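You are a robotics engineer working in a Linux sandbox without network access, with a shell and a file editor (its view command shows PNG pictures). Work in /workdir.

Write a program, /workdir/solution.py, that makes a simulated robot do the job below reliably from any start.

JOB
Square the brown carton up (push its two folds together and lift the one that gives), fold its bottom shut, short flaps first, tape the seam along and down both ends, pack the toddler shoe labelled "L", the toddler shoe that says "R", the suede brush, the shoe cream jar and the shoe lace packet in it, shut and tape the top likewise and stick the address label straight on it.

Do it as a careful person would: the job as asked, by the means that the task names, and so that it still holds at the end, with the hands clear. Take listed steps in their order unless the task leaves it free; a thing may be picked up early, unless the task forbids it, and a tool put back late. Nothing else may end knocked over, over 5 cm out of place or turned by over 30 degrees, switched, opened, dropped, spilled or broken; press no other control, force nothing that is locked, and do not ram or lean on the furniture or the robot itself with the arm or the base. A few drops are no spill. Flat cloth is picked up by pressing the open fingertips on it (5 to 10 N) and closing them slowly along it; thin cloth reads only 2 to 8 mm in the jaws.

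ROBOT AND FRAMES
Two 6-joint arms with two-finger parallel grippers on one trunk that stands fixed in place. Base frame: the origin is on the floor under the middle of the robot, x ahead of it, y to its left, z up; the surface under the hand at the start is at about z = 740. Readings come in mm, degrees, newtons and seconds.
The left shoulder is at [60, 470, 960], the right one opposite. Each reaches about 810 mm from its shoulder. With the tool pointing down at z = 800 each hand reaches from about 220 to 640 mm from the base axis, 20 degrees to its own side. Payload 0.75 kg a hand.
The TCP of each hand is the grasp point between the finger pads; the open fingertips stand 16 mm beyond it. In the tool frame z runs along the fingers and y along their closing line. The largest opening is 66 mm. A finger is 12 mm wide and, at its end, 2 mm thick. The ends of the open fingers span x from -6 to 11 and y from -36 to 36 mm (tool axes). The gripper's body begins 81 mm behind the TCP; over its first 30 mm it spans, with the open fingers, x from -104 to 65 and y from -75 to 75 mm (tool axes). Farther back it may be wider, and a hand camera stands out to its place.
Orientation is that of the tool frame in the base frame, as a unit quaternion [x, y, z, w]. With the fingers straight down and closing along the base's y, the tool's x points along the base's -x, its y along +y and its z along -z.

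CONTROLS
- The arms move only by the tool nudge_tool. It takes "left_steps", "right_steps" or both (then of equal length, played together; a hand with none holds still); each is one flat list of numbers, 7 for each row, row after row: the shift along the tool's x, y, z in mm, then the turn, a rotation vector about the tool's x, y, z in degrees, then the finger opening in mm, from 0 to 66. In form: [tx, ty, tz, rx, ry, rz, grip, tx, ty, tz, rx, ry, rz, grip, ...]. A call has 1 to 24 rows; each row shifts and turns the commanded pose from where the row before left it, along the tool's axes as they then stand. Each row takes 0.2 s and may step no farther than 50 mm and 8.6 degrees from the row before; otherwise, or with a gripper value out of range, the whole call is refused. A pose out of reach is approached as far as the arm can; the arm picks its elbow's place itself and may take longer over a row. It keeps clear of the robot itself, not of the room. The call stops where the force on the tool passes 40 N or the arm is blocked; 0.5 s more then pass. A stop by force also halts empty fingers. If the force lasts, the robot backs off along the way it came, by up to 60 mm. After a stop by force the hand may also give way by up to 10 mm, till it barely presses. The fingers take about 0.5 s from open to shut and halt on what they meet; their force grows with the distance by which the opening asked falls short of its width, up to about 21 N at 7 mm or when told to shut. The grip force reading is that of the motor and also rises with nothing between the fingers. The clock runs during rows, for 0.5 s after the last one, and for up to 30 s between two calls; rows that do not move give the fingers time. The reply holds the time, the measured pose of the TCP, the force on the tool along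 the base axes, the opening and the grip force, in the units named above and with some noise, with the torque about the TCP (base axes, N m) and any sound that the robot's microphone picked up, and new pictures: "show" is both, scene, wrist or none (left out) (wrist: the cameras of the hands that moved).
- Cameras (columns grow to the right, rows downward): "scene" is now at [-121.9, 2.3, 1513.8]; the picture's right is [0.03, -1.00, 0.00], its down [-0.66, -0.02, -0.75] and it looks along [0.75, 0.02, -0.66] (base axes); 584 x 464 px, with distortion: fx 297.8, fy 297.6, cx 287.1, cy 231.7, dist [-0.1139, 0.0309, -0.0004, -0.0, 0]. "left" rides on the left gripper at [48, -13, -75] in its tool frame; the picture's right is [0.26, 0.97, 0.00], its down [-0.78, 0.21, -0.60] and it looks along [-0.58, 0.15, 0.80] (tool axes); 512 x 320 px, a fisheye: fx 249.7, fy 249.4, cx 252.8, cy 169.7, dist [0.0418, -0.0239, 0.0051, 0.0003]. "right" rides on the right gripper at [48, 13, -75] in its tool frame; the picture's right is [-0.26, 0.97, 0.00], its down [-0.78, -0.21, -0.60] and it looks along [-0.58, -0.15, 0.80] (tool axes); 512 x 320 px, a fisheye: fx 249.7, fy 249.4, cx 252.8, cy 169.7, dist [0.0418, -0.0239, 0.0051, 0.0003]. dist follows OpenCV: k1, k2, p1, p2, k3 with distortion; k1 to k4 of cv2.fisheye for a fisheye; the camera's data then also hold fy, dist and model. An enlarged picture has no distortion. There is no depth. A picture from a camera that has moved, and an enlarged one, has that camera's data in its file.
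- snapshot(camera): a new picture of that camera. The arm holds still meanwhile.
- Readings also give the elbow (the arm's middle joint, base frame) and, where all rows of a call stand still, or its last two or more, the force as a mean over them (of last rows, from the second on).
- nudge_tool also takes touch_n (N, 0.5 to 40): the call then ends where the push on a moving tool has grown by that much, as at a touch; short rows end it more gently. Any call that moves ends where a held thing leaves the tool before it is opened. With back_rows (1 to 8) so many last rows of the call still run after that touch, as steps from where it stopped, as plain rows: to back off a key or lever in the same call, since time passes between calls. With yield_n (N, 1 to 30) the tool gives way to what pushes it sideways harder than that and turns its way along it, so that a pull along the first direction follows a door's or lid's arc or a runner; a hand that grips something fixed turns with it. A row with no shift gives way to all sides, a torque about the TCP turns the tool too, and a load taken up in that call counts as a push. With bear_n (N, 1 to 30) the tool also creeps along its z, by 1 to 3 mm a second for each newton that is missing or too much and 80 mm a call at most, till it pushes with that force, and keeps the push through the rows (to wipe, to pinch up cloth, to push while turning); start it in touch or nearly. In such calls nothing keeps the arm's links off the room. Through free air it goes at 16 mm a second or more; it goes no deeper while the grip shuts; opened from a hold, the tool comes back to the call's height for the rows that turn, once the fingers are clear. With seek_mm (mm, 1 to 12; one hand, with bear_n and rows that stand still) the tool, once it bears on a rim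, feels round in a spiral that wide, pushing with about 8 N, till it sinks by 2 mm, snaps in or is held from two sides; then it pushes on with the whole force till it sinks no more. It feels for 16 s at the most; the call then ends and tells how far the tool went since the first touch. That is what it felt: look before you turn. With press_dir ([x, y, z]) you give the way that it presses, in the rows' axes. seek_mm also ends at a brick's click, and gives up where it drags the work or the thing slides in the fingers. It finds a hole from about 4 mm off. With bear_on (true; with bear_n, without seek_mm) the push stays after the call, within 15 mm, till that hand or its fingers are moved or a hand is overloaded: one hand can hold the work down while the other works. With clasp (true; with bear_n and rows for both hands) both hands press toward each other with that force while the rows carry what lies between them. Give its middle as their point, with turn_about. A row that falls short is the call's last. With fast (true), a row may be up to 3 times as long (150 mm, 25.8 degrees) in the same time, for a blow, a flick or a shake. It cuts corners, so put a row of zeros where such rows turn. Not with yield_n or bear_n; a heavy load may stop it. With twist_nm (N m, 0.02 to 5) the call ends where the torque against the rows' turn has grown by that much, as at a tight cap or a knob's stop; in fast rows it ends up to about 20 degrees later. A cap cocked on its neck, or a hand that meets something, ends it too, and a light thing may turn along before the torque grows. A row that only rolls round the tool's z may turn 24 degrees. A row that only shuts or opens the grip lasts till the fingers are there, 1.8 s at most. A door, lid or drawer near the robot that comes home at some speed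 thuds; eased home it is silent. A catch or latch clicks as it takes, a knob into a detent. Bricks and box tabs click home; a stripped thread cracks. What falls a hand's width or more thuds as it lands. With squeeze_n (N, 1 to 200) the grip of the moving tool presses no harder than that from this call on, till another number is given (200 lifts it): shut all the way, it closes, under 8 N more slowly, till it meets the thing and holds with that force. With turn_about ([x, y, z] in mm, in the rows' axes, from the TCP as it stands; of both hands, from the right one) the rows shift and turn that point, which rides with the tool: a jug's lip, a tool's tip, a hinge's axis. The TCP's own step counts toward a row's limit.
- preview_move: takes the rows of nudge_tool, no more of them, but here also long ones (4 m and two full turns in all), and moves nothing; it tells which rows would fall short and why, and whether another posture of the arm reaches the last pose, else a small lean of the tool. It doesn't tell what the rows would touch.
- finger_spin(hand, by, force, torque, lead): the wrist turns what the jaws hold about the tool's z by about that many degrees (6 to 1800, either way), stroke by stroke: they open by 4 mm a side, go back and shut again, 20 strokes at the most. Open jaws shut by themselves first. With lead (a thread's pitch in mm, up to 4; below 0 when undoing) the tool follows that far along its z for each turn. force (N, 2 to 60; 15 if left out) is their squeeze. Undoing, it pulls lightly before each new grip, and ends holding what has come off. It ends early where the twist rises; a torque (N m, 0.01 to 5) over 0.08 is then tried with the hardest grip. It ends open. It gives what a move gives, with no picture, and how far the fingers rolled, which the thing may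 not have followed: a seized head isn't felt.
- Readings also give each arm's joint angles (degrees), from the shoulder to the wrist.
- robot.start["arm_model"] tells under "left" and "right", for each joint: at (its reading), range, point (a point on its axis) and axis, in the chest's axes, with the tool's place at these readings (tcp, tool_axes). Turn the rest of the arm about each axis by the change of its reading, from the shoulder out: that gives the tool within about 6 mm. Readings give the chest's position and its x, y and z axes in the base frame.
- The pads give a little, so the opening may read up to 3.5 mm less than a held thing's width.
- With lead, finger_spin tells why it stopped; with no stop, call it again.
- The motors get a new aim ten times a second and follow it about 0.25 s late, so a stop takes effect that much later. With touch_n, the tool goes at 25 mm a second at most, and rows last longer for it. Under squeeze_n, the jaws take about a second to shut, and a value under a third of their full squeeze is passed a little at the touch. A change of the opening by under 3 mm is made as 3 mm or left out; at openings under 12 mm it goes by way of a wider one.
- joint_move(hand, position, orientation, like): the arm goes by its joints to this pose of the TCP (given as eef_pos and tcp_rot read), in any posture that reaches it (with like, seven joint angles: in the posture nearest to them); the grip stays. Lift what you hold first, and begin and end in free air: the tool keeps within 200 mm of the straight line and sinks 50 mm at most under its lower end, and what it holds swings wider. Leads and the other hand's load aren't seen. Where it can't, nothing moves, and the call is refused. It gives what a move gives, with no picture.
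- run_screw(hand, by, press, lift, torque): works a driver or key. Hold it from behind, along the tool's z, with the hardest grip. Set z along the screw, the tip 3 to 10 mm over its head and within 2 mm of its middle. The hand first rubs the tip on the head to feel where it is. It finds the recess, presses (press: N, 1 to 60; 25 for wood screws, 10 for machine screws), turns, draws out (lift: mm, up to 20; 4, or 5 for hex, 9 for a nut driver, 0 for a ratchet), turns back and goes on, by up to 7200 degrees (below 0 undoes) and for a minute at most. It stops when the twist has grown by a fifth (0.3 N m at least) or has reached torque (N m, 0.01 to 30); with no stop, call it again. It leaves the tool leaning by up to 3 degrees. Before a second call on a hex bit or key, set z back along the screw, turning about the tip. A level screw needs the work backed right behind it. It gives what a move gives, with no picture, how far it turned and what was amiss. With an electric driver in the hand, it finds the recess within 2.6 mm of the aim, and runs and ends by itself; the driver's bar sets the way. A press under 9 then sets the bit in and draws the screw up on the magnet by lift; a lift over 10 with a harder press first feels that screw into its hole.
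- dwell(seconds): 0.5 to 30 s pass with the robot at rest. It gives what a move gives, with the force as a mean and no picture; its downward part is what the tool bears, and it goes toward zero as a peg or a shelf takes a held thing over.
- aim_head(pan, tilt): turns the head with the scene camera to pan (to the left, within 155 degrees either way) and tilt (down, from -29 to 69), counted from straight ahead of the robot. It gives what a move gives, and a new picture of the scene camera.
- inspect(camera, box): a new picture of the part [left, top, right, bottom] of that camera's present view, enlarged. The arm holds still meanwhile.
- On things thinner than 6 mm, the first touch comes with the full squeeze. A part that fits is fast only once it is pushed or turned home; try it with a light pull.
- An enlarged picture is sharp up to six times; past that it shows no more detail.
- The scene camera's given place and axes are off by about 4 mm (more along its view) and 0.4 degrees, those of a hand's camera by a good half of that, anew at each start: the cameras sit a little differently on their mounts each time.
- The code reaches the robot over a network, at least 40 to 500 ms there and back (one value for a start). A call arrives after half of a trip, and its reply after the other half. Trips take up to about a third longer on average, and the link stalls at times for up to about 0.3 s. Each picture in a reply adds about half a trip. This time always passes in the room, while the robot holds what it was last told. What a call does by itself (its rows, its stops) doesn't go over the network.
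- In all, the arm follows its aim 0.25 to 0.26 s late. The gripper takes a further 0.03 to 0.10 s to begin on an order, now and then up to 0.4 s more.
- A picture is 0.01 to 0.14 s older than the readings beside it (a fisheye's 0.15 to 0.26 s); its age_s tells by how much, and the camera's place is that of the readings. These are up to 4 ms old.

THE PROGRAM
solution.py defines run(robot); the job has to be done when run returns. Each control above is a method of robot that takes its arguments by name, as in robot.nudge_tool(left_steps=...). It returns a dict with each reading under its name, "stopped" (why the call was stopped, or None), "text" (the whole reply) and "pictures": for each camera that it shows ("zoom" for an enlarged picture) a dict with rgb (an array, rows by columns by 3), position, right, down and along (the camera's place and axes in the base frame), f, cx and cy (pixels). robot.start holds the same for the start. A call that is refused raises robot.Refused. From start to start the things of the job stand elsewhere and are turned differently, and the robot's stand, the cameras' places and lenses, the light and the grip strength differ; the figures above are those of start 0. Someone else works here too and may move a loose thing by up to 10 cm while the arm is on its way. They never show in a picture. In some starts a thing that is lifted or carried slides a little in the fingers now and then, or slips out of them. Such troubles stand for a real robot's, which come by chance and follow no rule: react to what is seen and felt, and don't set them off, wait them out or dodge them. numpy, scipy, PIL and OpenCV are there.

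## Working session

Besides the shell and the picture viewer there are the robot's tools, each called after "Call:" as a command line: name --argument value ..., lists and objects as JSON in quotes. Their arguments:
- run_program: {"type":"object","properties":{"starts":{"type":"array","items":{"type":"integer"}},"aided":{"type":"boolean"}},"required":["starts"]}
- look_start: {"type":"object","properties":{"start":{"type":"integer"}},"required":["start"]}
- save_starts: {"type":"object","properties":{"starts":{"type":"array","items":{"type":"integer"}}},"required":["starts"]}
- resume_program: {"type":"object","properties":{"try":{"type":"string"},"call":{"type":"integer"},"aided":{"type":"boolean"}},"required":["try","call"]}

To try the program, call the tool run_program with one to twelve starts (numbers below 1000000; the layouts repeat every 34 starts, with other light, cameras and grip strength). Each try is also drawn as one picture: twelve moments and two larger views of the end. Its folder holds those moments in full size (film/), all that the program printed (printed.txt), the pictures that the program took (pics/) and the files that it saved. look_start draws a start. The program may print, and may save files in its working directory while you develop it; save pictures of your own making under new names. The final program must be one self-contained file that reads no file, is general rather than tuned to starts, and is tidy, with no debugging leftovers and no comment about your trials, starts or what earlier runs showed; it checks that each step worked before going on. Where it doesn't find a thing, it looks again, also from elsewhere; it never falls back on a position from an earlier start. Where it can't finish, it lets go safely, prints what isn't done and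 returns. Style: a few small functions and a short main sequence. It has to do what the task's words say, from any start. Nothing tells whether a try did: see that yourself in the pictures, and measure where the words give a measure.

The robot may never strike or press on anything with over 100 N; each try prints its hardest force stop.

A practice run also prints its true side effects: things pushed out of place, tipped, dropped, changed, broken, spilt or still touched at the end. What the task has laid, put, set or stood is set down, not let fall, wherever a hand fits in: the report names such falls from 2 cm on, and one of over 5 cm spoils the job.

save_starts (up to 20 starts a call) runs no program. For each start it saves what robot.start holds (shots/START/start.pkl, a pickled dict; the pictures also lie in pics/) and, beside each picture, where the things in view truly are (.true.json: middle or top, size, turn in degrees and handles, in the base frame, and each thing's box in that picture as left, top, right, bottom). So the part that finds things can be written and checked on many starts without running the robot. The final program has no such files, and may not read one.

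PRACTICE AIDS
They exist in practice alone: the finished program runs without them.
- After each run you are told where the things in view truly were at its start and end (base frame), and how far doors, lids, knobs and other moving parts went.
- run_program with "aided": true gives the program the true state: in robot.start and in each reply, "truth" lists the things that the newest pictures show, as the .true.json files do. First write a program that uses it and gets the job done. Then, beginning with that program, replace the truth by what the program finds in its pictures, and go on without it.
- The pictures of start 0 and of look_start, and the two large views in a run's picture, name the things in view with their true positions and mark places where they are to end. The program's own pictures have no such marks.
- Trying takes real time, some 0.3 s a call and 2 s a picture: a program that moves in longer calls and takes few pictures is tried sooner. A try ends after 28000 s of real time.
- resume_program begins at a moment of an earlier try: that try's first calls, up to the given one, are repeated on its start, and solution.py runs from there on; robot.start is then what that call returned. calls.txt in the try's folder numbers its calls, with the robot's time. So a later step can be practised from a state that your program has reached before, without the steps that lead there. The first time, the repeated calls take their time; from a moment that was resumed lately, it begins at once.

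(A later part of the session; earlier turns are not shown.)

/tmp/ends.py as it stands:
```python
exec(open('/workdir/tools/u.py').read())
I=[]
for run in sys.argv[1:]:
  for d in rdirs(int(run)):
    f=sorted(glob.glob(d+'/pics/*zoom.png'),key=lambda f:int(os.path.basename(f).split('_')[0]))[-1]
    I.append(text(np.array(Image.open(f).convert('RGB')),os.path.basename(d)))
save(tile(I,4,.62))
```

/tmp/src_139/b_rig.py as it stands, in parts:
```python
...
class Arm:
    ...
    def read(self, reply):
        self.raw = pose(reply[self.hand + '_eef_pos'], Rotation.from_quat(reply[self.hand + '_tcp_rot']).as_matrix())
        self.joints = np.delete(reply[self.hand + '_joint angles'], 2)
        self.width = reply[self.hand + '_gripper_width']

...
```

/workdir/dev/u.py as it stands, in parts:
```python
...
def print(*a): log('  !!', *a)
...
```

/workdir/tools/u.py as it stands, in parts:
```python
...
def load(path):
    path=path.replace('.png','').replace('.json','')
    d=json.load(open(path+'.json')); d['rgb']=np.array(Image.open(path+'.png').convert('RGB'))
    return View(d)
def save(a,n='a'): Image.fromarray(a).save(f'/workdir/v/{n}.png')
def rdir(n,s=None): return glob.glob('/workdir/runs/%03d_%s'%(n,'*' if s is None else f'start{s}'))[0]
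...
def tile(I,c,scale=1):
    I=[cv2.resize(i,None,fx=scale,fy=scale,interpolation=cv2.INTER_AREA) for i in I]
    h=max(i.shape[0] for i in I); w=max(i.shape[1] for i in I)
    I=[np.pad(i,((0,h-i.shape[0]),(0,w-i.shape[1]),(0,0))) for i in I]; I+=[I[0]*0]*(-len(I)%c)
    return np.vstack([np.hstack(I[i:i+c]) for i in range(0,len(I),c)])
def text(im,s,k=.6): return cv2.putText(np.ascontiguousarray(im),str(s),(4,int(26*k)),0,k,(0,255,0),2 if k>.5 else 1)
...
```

```bash
cd /workdir && cat src/i_pack.py; sed -n 1,130p src/k_main.py
```

```text
# ---------------------------------------------------------------- packing

GOODS = {'shoe': (130, 56, 44), 'brush': (95, 34, 28), 'packet': (75, 40, 22), 'jar': (52, 52, 38)}


def thing_box(kind, place):
    length, width, height = GOODS[kind]
    return box(place, (-length / 2, -width / 2, 0), (length / 2, width / 2, height))


def grasp(kind, lean=0):
    """The hand on a thing, leaning back along its length by that much more than it will in the carton."""
    tip, el = {'shoe': ((-22, 0, 16), 76), 'jar': ((0, 0, 7), 90)}.get(kind, ((19, 0, 7), 90))
    return point(tip, 0, el - lean)


def nearing(kind, place, lean):
    """The hand's way to a thing, from where its camera sees it well."""
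    hand = place @ grasp(kind, lean)
    return [peering(1, raised(place, 20)[:3, 3], 165, hand), raised(hand, 45), hand]


def plan_grasp(rig, name):
    """The best way to take the thing: (merit, its pose as the hand takes it, lean)."""
    kind, place = kind_of(name), rig.places[name]
    cost = lambda lean: 0.3 * abs(lean) + 0.1 * lean * (kind != 'shoe')
    merit = lambda way: min(ease(rig, 'left', nearing(kind, *way), 66, least=-6), 14) - cost(way[1])
    turns = range(0, 360, 20) if kind == 'jar' else (0, 180)
    with rig.without(name):
        way = max(((place @ turn(UP, a), lean) for a in turns for lean in range(-15, 16, 5)), key=merit)
        return merit(way), *way


def slot(kind, packed):
    """The shoes lie side by side at the far end; the small things fill the near end from its sides to its middle."""
    kinds = list(map(kind_of, packed))
    if kind == 'shoe':
        return 36 - 72 * kinds.count('shoe'), -46
    widths = [GOODS[k][1] for k in kinds + [kind] if k != 'shoe']
    across = (widths[-1] / 2 - 72, 72 - widths[-1] / 2, (widths[0] - widths[min(1, len(widths) - 1)]) / 2)[len(widths) - 1]
    return across, 49 if kind == 'jar' else 67


def lowering(work, kind, t, s, lean, inside=0):
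    """The hand's way down into the carton, where it leans by inside; it tilts to keep its body in the middle of the opening."""
    tilt, deep = -0.47 * t, s - 6 * (kind == 'shoe')
    rim = GOODS[kind][1] / 2 * abs(sin(tilt)) + GOODS[kind][0] / 2.5 * abs(sin(lean - inside))
    keys = [(0.3 * t, 0.3 * s, 165, 0.3 * tilt, 10 if kind == 'shoe' else 20), (0.93 * t, s, 48 + rim, tilt, inside / 2),
            (t, deep, rim - 27, tilt, inside), (t, deep, rim - 47, tilt, inside)]
    return [work @ move_by(*key[:3]) @ turn(LEFT, key[3]) @ turn(UP, -90) @ grasp(kind, key[4]) for key in keys]


def plan_lowering(work, kind, packed, lean):
    """The way that sets a thing down as level as the arm's reach allows; at the near end, the hand has no room to lean back."""
    forward = min(lean, 0) * (kind != 'shoe')
    ways = (lowering(work, kind, *slot(kind, packed), lean, forward * share) for share in (1, 0.5, 0))
    return max(ways, key=lambda way: min(room(1, way), 9))


def pick(rig, name, place, lean):
    """Takes the thing as it lies at a last close look, and gives the hand's pose there."""
    kind = kind_of(name)
    rig.go('left', densely(nearing(kind, place, lean)), grip=66)
    seen = look_closely(rig, 'left', name)
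    turned_by = wrap(yaw_of(seen) - yaw_of(place), 180) * (kind != 'jar')
    expect(abs(turned_by) < 20, f'the {kind} has been turned')
    hand = spot(*seen[:2, 3], yaw_of(place) + turned_by) @ grasp(kind, lean)
    rig.move(left=raised(hand, 55))
    rig.settle('left')
    rig.move(left=hand, speed=80)
    rig.settle('left')
    expect(holds(rig.jaws('left', 0), kind), f'the {kind} is not in the fingers')
    note(rig, name)
    rig.left.cargo = at(inv(grasp(kind, lean)), corners([thing_box(kind, pose())], 40))
    return hand


def holds(width, kind):
    return GOODS[kind][1] * 0.55 < width < GOODS[kind][1] + 6


def set_down(rig, kind, way):
    """Follows the way with a thing in the fingers, lets it go and comes back; a hand that catches on an edge tries beside it."""
    rig.move(left=way[1], speed=100)
    rig.settle('left')
    for aside in (pose(), move_by(y=7), move_by(y=-7), move_by(-7)):
        rig.move(left=[t @ aside for t in way[1:3]], speed=100)
        if gap(rig.left.tcp, rig.left.aim) < 14:
            rig.settle('left')
            break
    rig.move(left=way[3], speed=40, rest=1)
    expect(holds(rig.left.width, kind), f'the {kind} has slipped out of the fingers')
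    rig.jaws('left', min(rig.left.width + 12, 66))
    rig.left.unload()
    rig.move(left=way[1::-1], speed=120)


def carrying_one(rig, kind):
    return rig.left.grip == 0 and holds(rig.left.width, kind)


def over_carton(rig):
    return (abs(at(inv(rig.carton.frame), rig.left.tcp[:3, 3])[:2]) < (75, 110)).all()


def put_back(rig, kind, hand, way):
    if carrying_one(rig, kind):
        rig.move(left=[rig.left.aim] + [t for t in way[1::-1] if over_carton(rig) and t[2, 3] > rig.left.aim[2, 3]], speed=90)
        rig.go('left', [raised(hand, 90), hand])
        set_down(rig, kind, [raised(hand, h) for h in (90, 55, 20, 0)])


def drawings(kind, place):
    """Ways to draw a thing nearer, pinched at its near end or raked from behind: (cost, (opening, hand, end))."""
    length, width, height = GOODS[kind]
    home = bearing(place[:3, 3] - shoulder(1))
    along = home + wrap(yaw_of(place) - home, 180) * (kind != 'jar')
    for el, skew, pull in product(range(36, 67, 5), range(-42, 29, 14), (60, 100)):
        cost, way = (100 - pull) / 14 + abs(skew) / 14, turn(UP, home + skew)[:3, 0] * -pull
        hand = spot(*place[:2, 3], along) @ point((37 - length / 2, 0, 8), np.clip(skew, -14, 14), el)
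        yield cost, (66, hand, shifted(hand, way))
        c, s = abs(cos(along - home - skew)), abs(sin(along - home - skew)) + 1e-9
        behind = min(length / 2 * c + width / 2 * s, (width / 2 + 28 * c) / s) + 9 + 13 * cos(el) / sin(el)
        tip = at(spot(*place[:2, 3], home + skew), (behind, 0, height - 13))
        yield cost + 1, (44, point(tip, home + skew, el), point(tip + way, home + skew, el + pull / 5))


def drawing_path(hand, end):
    return densely([raised(hand, 60), hand, end, raised(end, 60)], 2)


def plan_drawing(rig, name):
    """The best way to draw the thing to where the hand can take it from above: (merit, opening, hand, end)."""
    kind, place = kind_of(name), rig.places[name]

    def eases(way):
        opening, hand, end = way
        there = shifted(place, (end - hand)[:3, 3] * (1, 1, 0))
        yield ease(rig, 'left', drawing_path(hand, end), opening, least=-6)
        yield clear_of_things(rig, corners([thing_box(kind, there)], 20)) + 5
        yield max(0, distance(there[None, :3, 3], rig.blocks['carton']) - 30) / 4

    with rig.without(name):
        way = best_place(list(drawings(kind, place)), eases)
        return min(eases(way)), *way


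def draw_in(rig, name):
    kind, _ = kind_of(name), look_at(rig, 'left', name)
    merit, opening, hand, end = plan_drawing(rig, name)
    expect(merit > -3, f'the {kind} is out of reach')
    rig.go('left', drawing_path(hand, end), grip=opening)
    rig.move(left=raised(hand, 50), speed=60)
    rig.settle('left')
    rig.move(left=hand, speed=50)
    rig.settle('left')
    note(rig, name)
    expect(opening < 66 or holds(rig.jaws('left', 0), kind), f'the {kind} is not in the fingers')
    rig.move(left=end, speed=50, rest=1)
    rig.jaws('left', opening)
    rig.move(left=[shifted(end, (hand - end)[:3, 3] * 0.06 + 12 * UP), raised(end, 90)], speed=90)


# ---------------------------------------------------------------- the address label

LABEL_HIGH = 75


def label_corner(az):
    """Where the label's free end is pinched; fingers that come from the side keep farther from the feeder's edge."""
    return vec(np.interp(az, (45, 90), (-38, -47)), -17, 0)


def on_label(az, h=0, dx=0, pitch=8):
    """The fingers on the corner of the label, in the label's frame."""
    return pose(label_corner(az) + (dx, 0, h)) @ turn(LEFT, pitch) @ point((0, 0, 0), az, 0, 90)


def peeling(label, az):
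    hand = label @ point(label_corner(az), az, 8, 90)
    pulled = lambda out, h: shifted(hand, h * UP - out * label[:3, 0])
    return [raised(back(hand, 60), 90), back(hand, 50), hand, pulled(25, 6), pulled(50, 60), pulled(0, 120)]


def laying(goal, az):
    """The hand's way down to the lid, and out from under the label."""
    down = [goal @ on_label(az, *key) for key in ((62, 8, 10), (44, 8, 10), (25, 3, 12), (8, 0, 14))]
    return down + [goal @ move_by(4, -34) @ on_label(az, 13, 0, 14), goal @ move_by(4, -50) @ on_label(az, 100, 0, 14)]


def dab(goal, x, y=0, h=0):
    return point(at(goal, (x, y, h)), -88, 52)


def plan_label(rig, label, work):
    """Where the label goes, along the seam or at need across it, and from which side it is pinched: (goal, azimuth)."""
    def eases(plan):
        goal, az = plan
        yield clear_of_things(rig, np.vstack([at(t, GRIPPER_POINTS) for t in laying(goal, az)])) + 3
        yield room(1, [dab(goal, 25, 0, 90), dab(goal, 48, -22), dab(goal, -48, -22)]) + 3
        yield room(-1, densely(peeling(label, az) + laying(goal, az), 2)) + 3
        with rig.without('label'):
            yield ease(rig, 'right', peeling(label, az), 26)
    goals = [(cost + abs(s) / 16, work @ move_by(t, s, LID) @ turn(UP, yaw))
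             for cost, t, yaw in ((0, -42, -90), (13, -22, 0)) for s in range(-50, 26, 15)]
    return best_place([(cost + abs(az - 50) / 15, (goal, az)) for cost, goal in goals for az in range(10, 91, 10)], eases)


def take_label(rig, label, goal, az):
    way = peeling(label, az) + laying(goal, az)[:1]
    rig.go('right', densely(way + laying(goal, az)[1:]), grip=26)
    rig.move(right=way[1])
    rig.settle('right')
    rig.move(right=way[2], speed=50)
    rig.settle('right')
    rig.jaws('right', 0)
    rig.move(right=way[3], speed=25)
    rig.move(right=way[4:], speed=90)


def label_over(rig, goal):
    """Whether something white hangs over that place on the lid."""
    view = rig.zoom(goal[:3, 3], 150)
    brown = view.sample(cardness(view), view.project(at(goal, shell((-26, 5, 58), (0, 28, 59), 4))))
    return np.mean(brown > 0.5) < 0.5


def lay_label(rig, goal, az):
    """Lowers the label's drooping end on the lid, pins it and draws the fingers out from under the other end."""
    way = laying(goal, az)
    rig.go('left', [dab(goal, 25, 0, 150), dab(goal, 25), dab(goal, 50), dab(goal, -50)], grip=0)
    rig.move(right=way[0])
    rig.settle('right')
    rig.move(right=way[1:4], speed=30)
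    rig.move(left=dab(goal, 25, 0, 15))
    rig.settle('left')
    rig.move(left=rig.left.pushing(dab(goal, 25), -8 * UP), speed=30, rest=1)
    rig.jaws('right', 14)
    rig.move(right=way[4], speed=30)
    rig.move(right=way[5])
    rig.move(left=dab(goal, 25, 0, 40), speed=60)


def press_label(rig, goal):
    """Dabs the label down from end to end; stroking it would drag the carton along."""
    rig.go('left', [dab(goal, 25, 0, 40), dab(goal, 50), dab(goal, -50)], grip=0)
    for x in (48, 3, -22, -46):
        pressed = rig.left.pushing(dab(goal, x), -6 * UP)
        rig.move(left=[dab(goal, x, 0, 20), pressed, pressed, dab(goal, x, 0, 20)], speed=60)
    rig.move(left=dab(goal, -46, 0, 120))


def label_straight(rig, goal):
    view, (x, y) = rig.zoom(goal[:3, 3], 150), goal[:2, 3]
    view.pose = spot(x, y, 0, LABEL_HIGH) @ inv(goal) @ view.pose
    sure, label = find(view, 'label', (x - 60, x + 60, y - 60, y + 60))[0]
    return sure > SURE['label'] and abs(yaw_of(label)) < 8


# ---------------------------------------------------------------- the steps of the job

def survey(rig):
    """Learns how far arms and cameras are off, and finds what is on the table."""
    rig.blocks['unseen'] = [box(pose(), (200, -700, 700), (900, 700, 815)), box(pose(), (620, -450, 700), (900, 450, 1040))]
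    rig.park(*SIDE)
    rig.overview = View(rig.call('aim_head', pan=0, tilt=52)['pictures']['scene'])
    note_carton(rig, Flat(spot(420, 105, 0)).find(rig.overview, 225))
    note_carton(rig, Flat(survey_flat(rig, look_at_carton(rig).place)))
    unmoved(rig)
    rig.overview.hide(corners(rig.carton.boxes()))
    rig.leaflet = find_placard(rig.overview)
    rig.blocks['leaflet'] = [box(rig.leaflet @ turn(LEFT, 26), (0, -225, -60), (150, 225, 320))]
    for hand in SIDE:
        look_round(rig, hand)
    del rig.blocks['unseen']


def make_room(rig):
    """Draws the tape gun aside if the hand could not take it from beside the carton at the usual work place."""
    gun, carton = look_at_gun(rig), box(USUAL, (-88, -123, 0), (88, 123, ON_FLAPS + LID))

    def eases(place):
        yield distance(at(place @ on_gun(85, 0), hand_points(50)), [carton]) + 8
        yield 15 if place is gun else drawing_ease(rig, gun, place)

    with rig.without('gun'):
        aside = best_place([(0, gun)] + [(8 + d / 20, shifted(gun, -d * LEFT)) for d in range(30, 111, 10)], eases)
    if aside is not gun:
        shift_gun(rig, gun, aside)


def square_up(rig):
    """Draws the flat carton to where there is room for it, and opens it into a tube."""
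    rig.work = choose_work_place(rig, ON_FLAPS, USUAL[:2, 3], lambda work: shutting_eases(rig, work))
    goal = choose_flat_place(rig, rig.carton.place, rig.work)
    if goal is not rig.carton.place:
        slide_flat(rig, rig.carton.place, goal)
        expect(gap(look_at_carton(rig).place, goal) < 25, 'the flat carton has not followed the fingers')
    lift_fold(rig, rig.carton.place, (0, 1, -1, 2, -2)[rig.fails])
    rig.holder = 'right'
    note_carton(rig, Carton(rig.carton.place, LYING, flaps(), flaps()))


def true_up(rig):
    """The hand that holds the tube down leans it till its walls stand square; after a failed try, it bears on it harder."""
    arm = rig.arms[rig.holder]
    for _ in range(3):
        if abs(look_at_carton(rig, 40).shear) < 1.3:
            break
        rig.move(speed=25, rest=2, **{arm.hand: shifted(arm.aim, -170 * sin(rig.carton.shear) * rig.carton.place[:3, 1])})
    if rig.fails == 1:
        rig.move(speed=25, rest=2, **{arm.hand: arm.pushing(arm.aim, -4 * UP)})
    return rig.carton.place


def start_near_short(rig):
    fold_lying(rig, true_up(rig), 'left')
    confirm_flaps(rig, flaps(near=STARTED), 'the short flap has sprung open')


def start_far_short(rig):
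    if rig.holder == 'right':
        take_over(rig, rig.carton.place)
        rig.holder = 'left'
    flat = true_up(rig)
    fold_lying(rig, flat, 'right')
    confirm_flaps(rig, flaps(near=STARTED, far=STARTED), 'the short flap has sprung open')
    rig.move(left=[on_tube(flat, 50), shifted(on_tube(flat, 70), flat[:3, :3] @ (-80, 160, 0))])
    rig.holder = None


def upend(rig, move, expected, otherwise):
    """Lets the picture tell whether a move has worked: the carton may stand as it should though it has slipped."""
    try:
        move()
    except Trouble as trouble:
        otherwise = str(trouble)
        withdraw(rig)
    confirm(rig, expected, otherwise, 0.6)


def stand_bottom_up(rig):
    flat = look_at_carton(rig).place
    standing = Carton(raised(rig.work, -ON_FLAPS), move_by(z=ON_FLAPS), rig.carton.upper, flaps())
    upend(rig, lambda: stand_up(rig, flat, rig.work), standing, 'the carton does not stand')


def in_reach(rig, eases=shutting_eases):
    """The carton's frame; if it has strayed too far from the work place, it is first carried back, if the hands can clasp it."""
    with rig.without('carton'):
        here, there = (min(eases(rig, frame)) for frame in (rig.carton.frame, rig.work))
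    if here < min(there - 7, 0):
        with suppress(Refusal):
            carry(rig, moving(rig.carton.frame, rig.work))
            rig.carton.place = rig.work @ inv(rig.carton.attitude)
        look_at_carton(rig)
    return rig.carton.frame


def fold_shorts(rig):
    sink_shorts(rig, in_reach(rig), min(rig.carton.upper[1], STARTED))
    confirm_flaps(rig, flaps(near=68, far=75), 'the short flaps have sprung open')


def fold_first_long(rig):
    fold_right_long(rig, in_reach(rig))
    confirm_flaps(rig, flaps(48, 88, 0, 86), 'the long flap has sprung open')


def fold_last_long(rig):
    fold_left_long(rig, in_reach(rig))
    confirm_flaps(rig, SHUT, 'the long flaps are not down')
    rig.holder = 'left'


def tape_seam(rig):
    """Tapes the seam while the left hand holds it shut, and again if the tape has gaps."""
    recover_gun(rig)
    if not rig.holder:
        fold_last_long(rig)
    work = rig.carton.frame
    gun = take_gun(rig, work)
    rig.holder, rig.carton.upper = None, LOOSE
    with or_else(lambda: put_gun(rig, gun, work)):
        roll_tape(rig, work)
        put_gun(rig, gun, work)
    rig.park('right')
```

```bash
cd /workdir && sed -n 130,290p src/k_main.py; python3 /tmp/ends.py 139; cat tools/dry4.py | head -50; cat tools/ed.py
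```

```text
    rig.park('right')
    confirm_flaps(rig, SHUT, 'the tape does not hold the flaps')
    if not tape_on(rig):
        expect(rig.fails > 2, 'a part of the seam is without tape')
        rig.flaws.append(f'tape the {"top" if rig.packed else "bottom"} without a gap')
    attempt(rig, 'lay the tape gun flat again', recover_gun)


def turn_over(rig):
    high = in_reach(rig, lambda rig, high: turning_eases(rig, high, rig.work))
    low = choose_work_place(rig, UPRIGHT, rig.work[:2, 3], lambda work: upright_eases(rig, high, work))
    upright = Carton(raised(low, -UPRIGHT), move_by(z=UPRIGHT), flaps(), SHUT)
    upend(rig, lambda: carry(rig, turning(high, low)), upright, 'the carton has not turned over')
    rig.work = low
    rig.park('right')


def choose_thing(rig):
    """The next thing to pack and how to take it; one that lies too far off is drawn in first."""
    for _ in range(6):
        look_round(rig, 'left')
        plans = {name: plan_grasp(rig, name) for name in WANTED['left'] if name not in rig.packed}
        name = max(plans, key=lambda name: min(plans[name][0], 4))
        if plans[name][0] >= 0:
            return name, *plans[name][1:]
        draw_in(rig, max(plans, key=lambda name: plan_drawing(rig, name)[0]))
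        rig.park('left')
    raise Trouble('none of the things can be taken')


def pack_one(rig):
    """Packs a thing; one that leaves the fingers too soon, but over the open carton, is in it as well."""
    if len(rig.packed) == len(WANTED['left']):
        return
    rig.park('left')
    look_at_carton(rig)
    work = in_reach(rig, packing_eases)
    name, place, lean = choose_thing(rig)
    kind = kind_of(name)
    way = plan_lowering(work, kind, rig.packed, lean)
    hand = pick(rig, name, place, lean)
    try:
        with or_else(lambda: put_back(rig, kind, hand, way)):
            rig.move(left=raised(hand, 70))
            rig.go('left', densely(way))
            unmoved(rig)
            set_down(rig, kind, way)
    finally:
        if over_carton(rig):
            rig.packed.append(name)


def fetch_label(rig):
    rig.park('left')
    look_at_carton(rig)
    work = in_reach(rig) if rig.fails else rig.carton.frame
    label = raised(look_at(rig, 'right', 'label'), LABEL_HIGH)
    goal, az = plan_label(rig, label, work)
    take_label(rig, label, goal, az)
    expect(label_over(rig, goal), 'the label is not in the fingers')
    rig.holder, rig.labelling = 'right', (inv(work) @ goal, az)


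def stick_label(rig):
    goal, az = rig.labelling
    with suppress(Trouble):
        unmoved(rig)
    lay_label(rig, rig.carton.frame @ goal, az)
    rig.holder = None
    rig.park('right')


def smooth_label(rig):
    goal, _ = rig.labelling
    press_label(rig, rig.carton.frame @ goal)
    rig.park('left')
    expect(label_straight(rig, look_at_carton(rig).frame @ goal), 'the label is not straight on the lid')


def gun_back_home(rig):
    """Draws the gun back to where it lay at first, or close by if the carton is in the way."""
    recover_gun(rig)
    gun = look_at_gun(rig)
    if astray(gun, rig.gun_home):
        places = [(size(d) / 5, shifted(rig.gun_home, (*d, 0))) for d in product((-12, 0, 12), (-22, -11, 0))]
        with rig.without('gun'):
            goal = best_place(places, lambda place: [drawing_ease(rig, gun, place)])
        expect(not astray(shift_gun(rig, gun, goal), rig.gun_home), 'the tape gun has not followed the hand')


def let_go(rig, arm):
    """Lowers what the hand holds till it rests on something, opens the fingers and draws them off it."""
    with suppress(Trouble):
        for touch, way in ((None, 8), (12, 500)):
            rig.move(speed=25, touch=touch, **{arm.hand: raised(arm.aim, np.clip(TABLE + 30 - arm.aim[2, 3], -way, 0))})
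    rig.jaws(arm.hand, min(arm.width + 20, 66))
    arm.unload()
    rig.move(speed=60, **{arm.hand: back(arm.aim, 40)})


def withdraw(rig):
    """Lets go and takes the hands clear, but for one that holds the carton or the label: a stop has made that one slack."""
    for hand, arm in rig.arms.items():
        if hand == rig.holder:
            with suppress(Trouble):
                rig.move(speed=25, rest=1, **{hand: arm.aim})
            continue
        arm.aim = arm.tcp
        with suppress(Trouble):
            if arm.grip == 0 and arm.width > 1:
                let_go(rig, arm)
            arm.unload()
            if arm.tcp[2, 3] < 1020:
                rig.move(speed=90, **{hand: raised(back(arm.aim, 45), 30)})
                rig.move(**{hand: raised(arm.aim, 50)})
        with suppress(Trouble):
            rig.park(hand)


def attempt(rig, what, step):
    """Tries a step up to five times, each time from a fresh look; says whether it has worked."""
    for rig.fails in range(5):
        try:
            if rig.fails and step is not survey:
                look_at_carton(rig)
            step(rig)
            return True
        except Trouble as trouble:
            print(f'Trouble while trying to {what}: {trouble}')
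            withdraw(rig)
    return False


def shutting(end):
    return [(f'fold the short flaps of the {end}', fold_shorts), (f'fold a long flap of the {end}', fold_first_long),
            (f'fold the last flap of the {end}', fold_last_long), (f'tape the {end}', tape_seam)]


JOB = [('look the table over', survey), ('make room to work', make_room), ('square the carton up', square_up),
       ('start one short flap', start_near_short), ('start the other short flap', start_far_short),
       ('stand the carton bottom up', stand_bottom_up), *shutting('bottom'), ('turn the carton over', turn_over),
       *[(f'pack the {nth} thing', pack_one) for nth in ('first', 'second', 'third', 'fourth', 'fifth')], *shutting('top'),
       ('fetch the label', fetch_label), ('stick the label on', stick_label), ('press the label down', smooth_label)]


def run(robot):
    rig = Rig(robot)
    undone = [what for what, _ in dropwhile(lambda step: attempt(rig, *step), JOB)] + rig.flaws
    rig.holder = None
    withdraw(rig)
    if rig.gun_home is not None and not attempt(rig, 'put the tape gun back', gun_back_home):
        undone.append('put the tape gun back')
    withdraw(rig)
    print('Not done: ' + '; '.join(undone) if undone else 'All done.')
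"""dry4.py starts: kinematic dry run of src/ with ideal perception; reports reach, clearance and time"""
exec(open('/workdir/tools/dry2.py').read().split("if __name__")[0])
exec(open('/workdir/tools/w.py').read().split("def fake_rig")[0].split('\n',1)[1])
import traceback; LEAF=pickle.load(open("/workdir/v/leaflets.pkl","rb"))
SRC=''.join(open(p).read() for p in sorted(glob.glob('/workdir/src/*.py'))).replace('if apart() > flat_span','if 0 and flat_span')
for st in map(int,sys.argv[1:] or range(34)):
    ns={}; exec(compile(SRC,'sol','exec'),ns); t0=time.time()
    F,Gn,A,I=layout(st); fake=Fake(pickle.load(open(f'/workdir/shots/{st}/start.pkl','rb')),[])
    true={{'shoe2':'other shoe'}.get(k,k):p for k,p in I.items()}; true.update(gun=Gn,label=A); worst={}; rng=np.random.default_rng(int(os.environ.get('J',0))*100+st)
    for k in list(true)[:5]*('J' in os.environ):
        for _ in range(30):
            p=shifted(true[k],np.r_[rng.uniform(-70,70,2),0])@turn(UP,rng.uniform(-20,20))
            if distance(corners([thing_box(k.split()[-1],p)],15),[thing_box(j.split()[-1],true[j]) for j in list(true)[:-2] if j!=k]+[box(F,(-150,-300,0),(150,130,50)),box(pose(),(0,-900,0),(250,900,900)),box(LEAF[st],(-10,-230,0),(140,230,300))])>10 and k in NAMES or k=='other shoe' and 0: true[k]=p; break
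    L=[]; R=[]
    ns['WANTED']={h:[n for n in v if n in true] for h,v in ns['WANTED'].items()}
    ns['JOB']=[j for j in ns['JOB'] if 'fifth' not in j[0] or len(true)==7]
    def look_round(g,hand):
        R[:]=[g]
        for n in ns['WANTED'][hand]:
            if n not in g.packed: ns['note'](g,n,true[n])
    def look_closely(g,hand,n): ns['note'](g,n,true[n]); return true[n]
    def found(self,v,reach):
        self.agreement,self.shear=1,0
        if type(self).__name__=='Flat': self.place=true.get('flat',F)
        return self
    def rake(g,n,r=ns['draw_in']):
        m,o,h,e=ns['plan_drawing'](g,n); L.append('%s(%d %d) %s:%d'%(n,*true[n][:2,3],'pinch' if o>60 else 'rake',m))
        r(g,n)
        true[n]=shifted(true[n],(e-h)[:3,3]*(1,1,0)*(1 if o>60 else .8))
    def shift_gun(g,a,b,r=ns['shift_gun']): true['gun']=raised(b,-29); L.append('shift'); return r(g,a,b)
    def slide_flat(g,a,b,r=ns['slide_flat']): r(g,a,b); true['flat']=b; L.append('slide')
    def plan_label(g,l,w,r=ns['plan_label'],bp=ns['best_place']):
        def spy(ps,es): b=bp(ps,es); L.append('label %s az%d %s'%(at(inv(w),b[0][:3,3])[:2],b[1],[int(e) for e in es(b)])); return b
        ns['best_place']=spy
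        try: return r(g,l,w)
        finally: ns['best_place']=bp
    ns['plan_label']=plan_label
    def expect(h,o):
        if 'fingers' not in o and 'label' not in o and not h: raise ns['Trouble'](o)
    ns['Carton'].find=ns['Flat'].find=found
    ns.update(shift_gun=shift_gun,slide_flat=slide_flat,look_round=look_round,look_closely=look_closely,survey_flat=lambda g,f:F,find_placard=lambda v:LEAF[st],peek=lambda *a:0,
              expect=expect,draw_in=rake,print=lambda *a:'All' in a[0] or L.append('\n   '+' '.join(a)[-50:]+str([(f.name,f.lineno) for f in traceback.extract_tb(sys.exc_info()[2])][1:4])),find=lambda *a:[(1,pose())],tape_on=lambda g:1,check_hold=lambda g:0,label_over=lambda *a:1,label_straight=lambda *a:1,holds=lambda *a:1)
    def each():
        fr=[f.name for f in traceback.extract_stack() if f.filename=='sol']; where=[n for n in fr if n not in ('run','attempt','move','call','f','settle','jaws','roll','snap')][-1:]
        for h,side in SIDE.items():
            q=np.delete(fake.r[h+'_joint angles'],2); w=fake.r[h+'_gripper_width']; P=at(fake.T[h],hand_points(float(round(w)))); o='left' if side<0 else 'right'
            m={'q3':q[2]-37,'lim':joint_room(q)-3,'stand':distance(P,[STAND])-3,'arm':distance(P,arm_boxes(-side,np.delete(fake.r[o+'_joint angles'],2),fake.r[o+'_gripper_width'])[2:])+(10 if 'fold_right_long' in where else -3)}
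            if h=='left' and where[0] in('draw_in','pick'): m['carton']=distance(P,R[0].blocks['carton'])
            for k,v in m.items():
                key=(*where,h[0],k)
def sub(p,a,b,n=1):
    s=open(p).read(); assert a in s,(p,a); open(p,'w').write(s.replace(a,b) if n==0 else s.replace(a,b,n))
def between(p,a,b,new):
    s=open(p).read(); i=s.index(a); j=s.index(b,i) if b else len(s); open(p,'w').write(s[:i]+new+s[j:])
```

View /workdir/v/a.png

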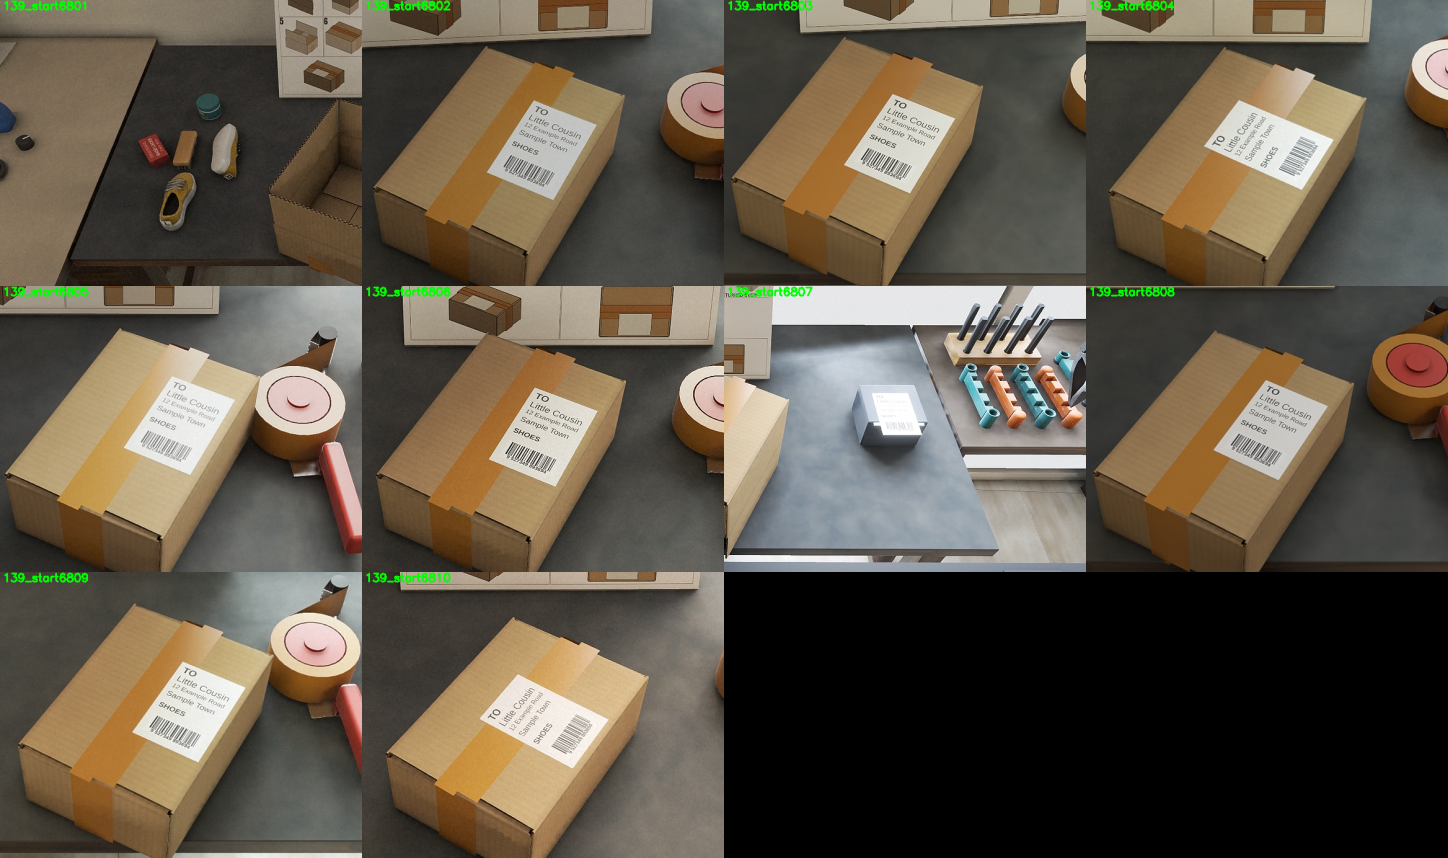

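```bash
cd /workdir && grep -n "def look_closely" -B32 -A62 src/f_track.py; cat tools/u.py; ls runs/139_start6801/pics | tail -50; cat runs/139_start6801/printed.txt; tail -30 runs/139_start6801/calls.txt | cut -c1-150
```

```text
34-
35-
36-def take_stock(rig, view, names, window):
37-    """Notes each thing seen under the name of the nearest one known."""
38-    for kind in dict.fromkeys(map(kind_of, names)):
39-        free = [name for name in names if kind_of(name) == kind]
40-        for place in sightings(rig, view, kind, window)[:len(free)]:
41-            name = min(free, key=lambda name: gap(rig.places[name], place) if name in rig.places else 40)
42-            free.remove(name)
43-            note(rig, name, place)
44-
45-
46-def viewpoint(side, target, far):
47-    """A pose with room to spare from which the hand's camera sees the target."""
48-    views = (looking(side, target, far, 0, el, roll) for el in (70, 55, 40) for roll in (140, 90, 0))
49-    return max(views, key=lambda t: min(room(side, [t]), 12))
50-
51-
52-def look_round(rig, hand):
53-    """Looks for the things on that side with the scene camera, and for those still missing with the hand's camera."""
54-    side, window = SIDE[hand], AREAS[hand]
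55-    names = [name for name in WANTED[hand] if name not in rig.packed]
56-    missing = lambda: [name for name in names if name not in rig.places]
57-    take_stock(rig, rig.zoom(vec(np.mean(window[:2]), np.mean(window[2:]), TABLE + 30), 300), names, window)
58-    for x, y in LOOKOUTS:
59-        if missing():
60-            with suppress(Trouble):
61-                rig.go(hand, [viewpoint(side, vec(x, y * side, TABLE), 340)])
62-                take_stock(rig, rig.snap(hand), names, window)
63-    expect(not missing(), f'not to be found: {", ".join(missing())}')
64-
65-
66:def look_closely(rig, hand, name):
67-    """The pose of a thing as the hand's camera sees it, which has to be about where it was."""
68-    was = rig.places[name]
69-    x, y = was[:2, 3]
70-    seen = sightings(rig, rig.snap(hand), kind_of(name), (x - 120, x + 120, y - 120, y + 120), 0.65)
71-    place = min(seen, key=lambda t: gap(t, was), default=None)
72-    note(rig, name, place)
73-    expect(place is not None and gap(place, was) < 35, f'the {name} is not where it was')
74-    return place
75-
76-
77-def look_at(rig, hand, name):
78-    """Takes the hand's camera to a thing, after looking round for it if need be, and gives its pose."""
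79-    if name not in rig.places:
80-        look_round(rig, hand)
81-    middle = at(rig.places[name], np.vstack(SHAPES[kind_of(name)]).mean(0))
82-    rig.go(hand, [viewpoint(SIDE[hand], middle, 250 if name == 'gun' else 200)], grip=66)
83-    return look_closely(rig, hand, name)
84-
85-
86-def note_carton(rig, carton):
87-    rig.carton, rig.blocks['carton'] = carton, carton.solid()
88-    return carton
89-
90-
91-def carton_view(rig, carton):
92-    """The scene camera's view of the carton without the other things, some of which are of its colour."""
93-    view = rig.zoom(carton.frame[:3, 3], 270)
94-    for name in rig.places:
95-        view.hide(corners(rig.blocks[name]))
96-    return view
97-
98-
99-def look_at_carton(rig, reach=120):
100-    carton = rig.carton.find(carton_view(rig, rig.carton), reach)
101-    expect(carton.agreement > 0.4, 'the carton is not to be seen as it should be')
102-    return note_carton(rig, carton)
103-
104-
105-def unmoved(rig):
106-    """Checks, with the hands on their way, that the carton has stayed where it was."""
107-    now = rig.carton.find(carton_view(rig, rig.carton), 120)
108-    if now.agreement > 0.5 and gap(now.frame, rig.carton.frame) > 15:
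109-        note_carton(rig, now)
110-        raise Trouble('the carton has been moved')
111-
112-
113-def confirm(rig, expected, otherwise, least=0.4):
114-    """Checks that the carton has gone from its last state to the expected one."""
115-    view = carton_view(rig, expected)
116-    before, expected = rig.carton.find(view, 60), expected.find(view, 60)
117-    done = expected.agreement > max(before.agreement - 0.04, least)
118-    if done or before.agreement > 0.4:
119-        note_carton(rig, expected if done else before)
120-    expect(done, otherwise)
121-
122-
123-def confirm_flaps(rig, upper, otherwise):
124-    expected = copy(rig.carton)
125-    expected.upper = upper
126-    confirm(rig, expected, otherwise)
"""helpers for the src/ generation"""
import sys,json,pickle,glob,os,time
from PIL import Image
exec(compile(''.join(open(p).read() for p in sorted(glob.glob('/workdir/src/*.py'))),'src','exec'))
np.set_printoptions(precision=1,suppress=True,linewidth=200)
def load(path):
    path=path.replace('.png','').replace('.json','')
    d=json.load(open(path+'.json')); d['rgb']=np.array(Image.open(path+'.png').convert('RGB'))
    return View(d)
def save(a,n='a'): Image.fromarray(a).save(f'/workdir/v/{n}.png')
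def rdir(n,s=None): return glob.glob('/workdir/runs/%03d_%s'%(n,'*' if s is None else f'start{s}'))[0]
def rdirs(n): return sorted(glob.glob('/workdir/runs/%03d_*'%n),key=lambda d:int(d.split('start')[1]))
def trace(d): return pickle.load(open(d+'/trace.pkl','rb'))
def shots(d):
    """(trace entry, camera, View) for each picture of a run"""
    fs=[f for f in sorted(glob.glob(d+'/pics/*.png'),key=lambda f:int(os.path.basename(f).split('_')[0])) if '/000_' not in f]
    es=[(t,c) for t in trace(d) for c in t['pics']]
    return [(t,c,f) for (t,c),f in zip(es,fs[len(fs)-len(es):])]
def tile(I,c,scale=1):
    I=[cv2.resize(i,None,fx=scale,fy=scale,interpolation=cv2.INTER_AREA) for i in I]
    h=max(i.shape[0] for i in I); w=max(i.shape[1] for i in I)
    I=[np.pad(i,((0,h-i.shape[0]),(0,w-i.shape[1]),(0,0))) for i in I]; I+=[I[0]*0]*(-len(I)%c)
    return np.vstack([np.hstack(I[i:i+c]) for i in range(0,len(I),c)])
def text(im,s,k=.6): return cv2.putText(np.ascontiguousarray(im),str(s),(4,int(26*k)),0,k,(0,255,0),2 if k>.5 else 1)
def things(s):
    out={}
    for c in ('scene','left','right'):
        for t in json.load(open(f'/workdir/shots/{s}/pics/000_{c}.true.json'))['things']:
            n=t['name']
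            if n=='toddler shoe' and n in out and out[n]['centre']!=t['centre']: n='toddler shoe2'
            out.setdefault(n,t)
    return out
292_zoom.json
292_zoom.png
293_zoom.json
293_zoom.png
295_left.json
295_left.png
298_left.json
298_left.png
300_left.json
300_left.png
302_left.json
302_left.png
304_left.json
304_left.png
309_zoom.json
309_zoom.png
311_zoom.json
311_zoom.png
312_zoom.json
312_zoom.png
314_left.json
314_left.png
317_left.json
317_left.png
319_left.json
319_left.png
321_left.json
321_left.png
323_left.json
323_left.png
328_zoom.json
328_zoom.png
330_zoom.json
330_zoom.png
331_zoom.json
331_zoom.png
333_left.json
333_left.png
335_left.json
335_left.png
338_left.json
338_left.png
340_left.json
340_left.png
342_left.json
342_left.png
350_right.json
350_right.png
361_right.json
361_right.png
Trouble while trying to pack the first thing: stopped (left hand): the held thing left the tool; the commanded pose is now the measured one
Trouble while trying to pack the first thing: not to be found: shoe
Trouble while trying to pack the first thing: not to be found: shoe
Trouble while trying to pack the first thing: not to be found: shoe
Trouble while trying to pack the first thing: not to be found: shoe
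Not done: pack the first thing; pack the second thing; pack the third thing; pack the fourth thing; pack the fifth thing; fold the short flaps of the top; fold a long flap of the top; fold the last flap of the top; tape the top; fetch the label; stick the label on; press the label down
292 544.1 s joint_move
293 545.0 s nudge_tool
294 546.8 s joint_move
295 547.7 s nudge_tool
296 550.7 s joint_move
297 551.6 s nudge_tool
298 554.4 s joint_move
299 555.2 s nudge_tool
300 557.3 s nudge_tool
301 558.6 s nudge_tool
302 560.9 s joint_move
303 561.8 s joint_move
304 562.6 s joint_move
305 563.5 s joint_move
306 566.3 s joint_move
307 568.4 s nudge_tool
308 571.8 s joint_move
309 572.9 s nudge_tool
310 574.6 s nudge_tool
311 575.6 s nudge_tool
312 577.1 s nudge_tool
313 579.6 s nudge_tool
314 581.1 s nudge_tool
315 582.5 s nudge_tool
316 585.5 s joint_move
317 587.0 s nudge_tool
318 588.1 s joint_move
319 589.8 s nudge_tool
320 590.8 s nudge_tool
321 593.5 s joint_move
```

```bash
cd /workdir && sed -n 1,35p src/f_track.py; grep -n "def likely_places" -A32 src/c_view.py; cat > /tmp/v1.py <<'E'
exec(open('/workdir/tools/u.py').read())
d=rdir(139,6801)
fs=[f for f in sorted(glob.glob(d+'/pics/*.png')) if 275<=int(os.path.basename(f)[:3])<=305]
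print([os.path.basename(f) for f in fs])
save(tile([text(load(f).rgb,os.path.basename(f)) for f in fs[-9:]],3,0.9))
E
python3 /tmp/v1.py
```

```text
# ---------------------------------------------------------------- keeping track of what is where

WANTED = {'left': ('shoe', 'other shoe', 'brush', 'jar', 'packet'), 'right': ('gun', 'label')}
AREAS = {'left': (250, 850, 0, 650), 'right': (280, 720, -650, -80)}
LOOKOUTS = (470, 470), (560, 250), (680, 420), (340, 300), (620, 100)
SURE = {'shoe': 0.25, 'brush': 0.38, 'packet': 0.25, 'jar': 0.3, 'gun': 0.13, 'label': 0.35}


def kind_of(name):
    return name.split()[-1]


def note(rig, name, place=None):
    """Keeps where a thing lies; without a place, forgets it."""
    rig.places.pop(name, None), rig.blocks.pop(name, None)
    if place is not None:
        rig.places[name] = place
        rig.blocks[name] = (gun_boxes(raised(place, GUN_HIGH)) if name == 'gun' else
                            [box(place, (-57, -52, 0), (90, 52, 78))] if name == 'label' else [thing_box(kind_of(name), place)])


def on_table(rig, view):
    """The view without what is in the carton or drawn on the leaflet."""
    view.hide(corners(rig.carton.boxes()))
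    view.hide(at(rig.leaflet, shell((10, -205, 10), (60, 205, 290), 999)))
    return view


def sightings(rig, view, kind, window, strictness=1):
    """The poses of things of that kind on the table."""
    return [place for sure, place in find(on_table(rig, view), kind, window) if sure > SURE[kind] * strictness]


64:def likely_places(view, image, shape, window, yaws, step=4):
65-    """Poses in the window (x from, to, y from, to) where the image fills the shape but not a ring round it, best first."""
66-    body = np.vstack(shape)
67-    level = move_by(z=TABLE + (body[:, 2].min() + body[:, 2].max()) / 2)
68-    eye = at(inv(level), view.pose[:3, 3]) - (np.mean(window[:2]), np.mean(window[2:]), 0)
69-    far = np.linalg.norm(body[:, :2], axis=1).max()
70-    ring = max(3, int(far / 7 / step))
71-    n = int((far + np.ptp(body[:, 2])) / step) + ring
72-    xs, ys = (np.arange(low - n * step, high + n * step, step) for low, high in (window[:2], window[2:]))
73-    plan = view.flat(np.where(view.hidden, 0, image - 0.2).astype(np.float32), level, xs, ys)
74-    found = []
75-    for yaw in yaws:
76-        inside = np.zeros((2 * n + 1, 2 * n + 1), np.float32)
77-        for part in shape:
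78-            rays = at(inv(level) @ spot(0, 0, yaw), part) - eye
79-            shadow = eye - rays * eye[2] / rays[:, 2:]
80-            cv2.fillConvexPoly(inside, cv2.convexHull((16 * (shadow[:, 1::-1] / step + n)).astype(np.int32)), 1, shift=4)
81-        round_it = cv2.dilate(inside, None, iterations=ring) - inside
82-        score = cv2.matchTemplate(plan, inside / inside.sum() - round_it / round_it.sum(), cv2.TM_CCORR)
83-        for _ in range(4):
84-            i, j = np.unravel_index(score.argmax(), score.shape)
85-            found.append((float(score[i, j]), spot(xs[i + n], ys[j + n], yaw)))
86-            cv2.circle(score, (int(j), int(i)), int(far / step), -1, -1)
87-    places = []
88-    for score, t in sorted(found, key=lambda f: -f[0]):
89-        if all(gap(t, other) > 0.7 * far for _, other in places):
90-            places.append((score, t))
91-    return places
92-
93-
94-def find_edges(view, image, points, outer, reach, least, either=False):
95-    """Searches within reach of the points for where the image falls off most toward the outer points, or changes either way.
96-
['276_left.png', '279_left.png', '281_left.png', '283_left.png', '285_left.png', '290_zoom.png', '292_zoom.png', '293_zoom.png', '295_left.png', '298_left.png', '300_left.png', '302_left.png', '304_left.png']
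```

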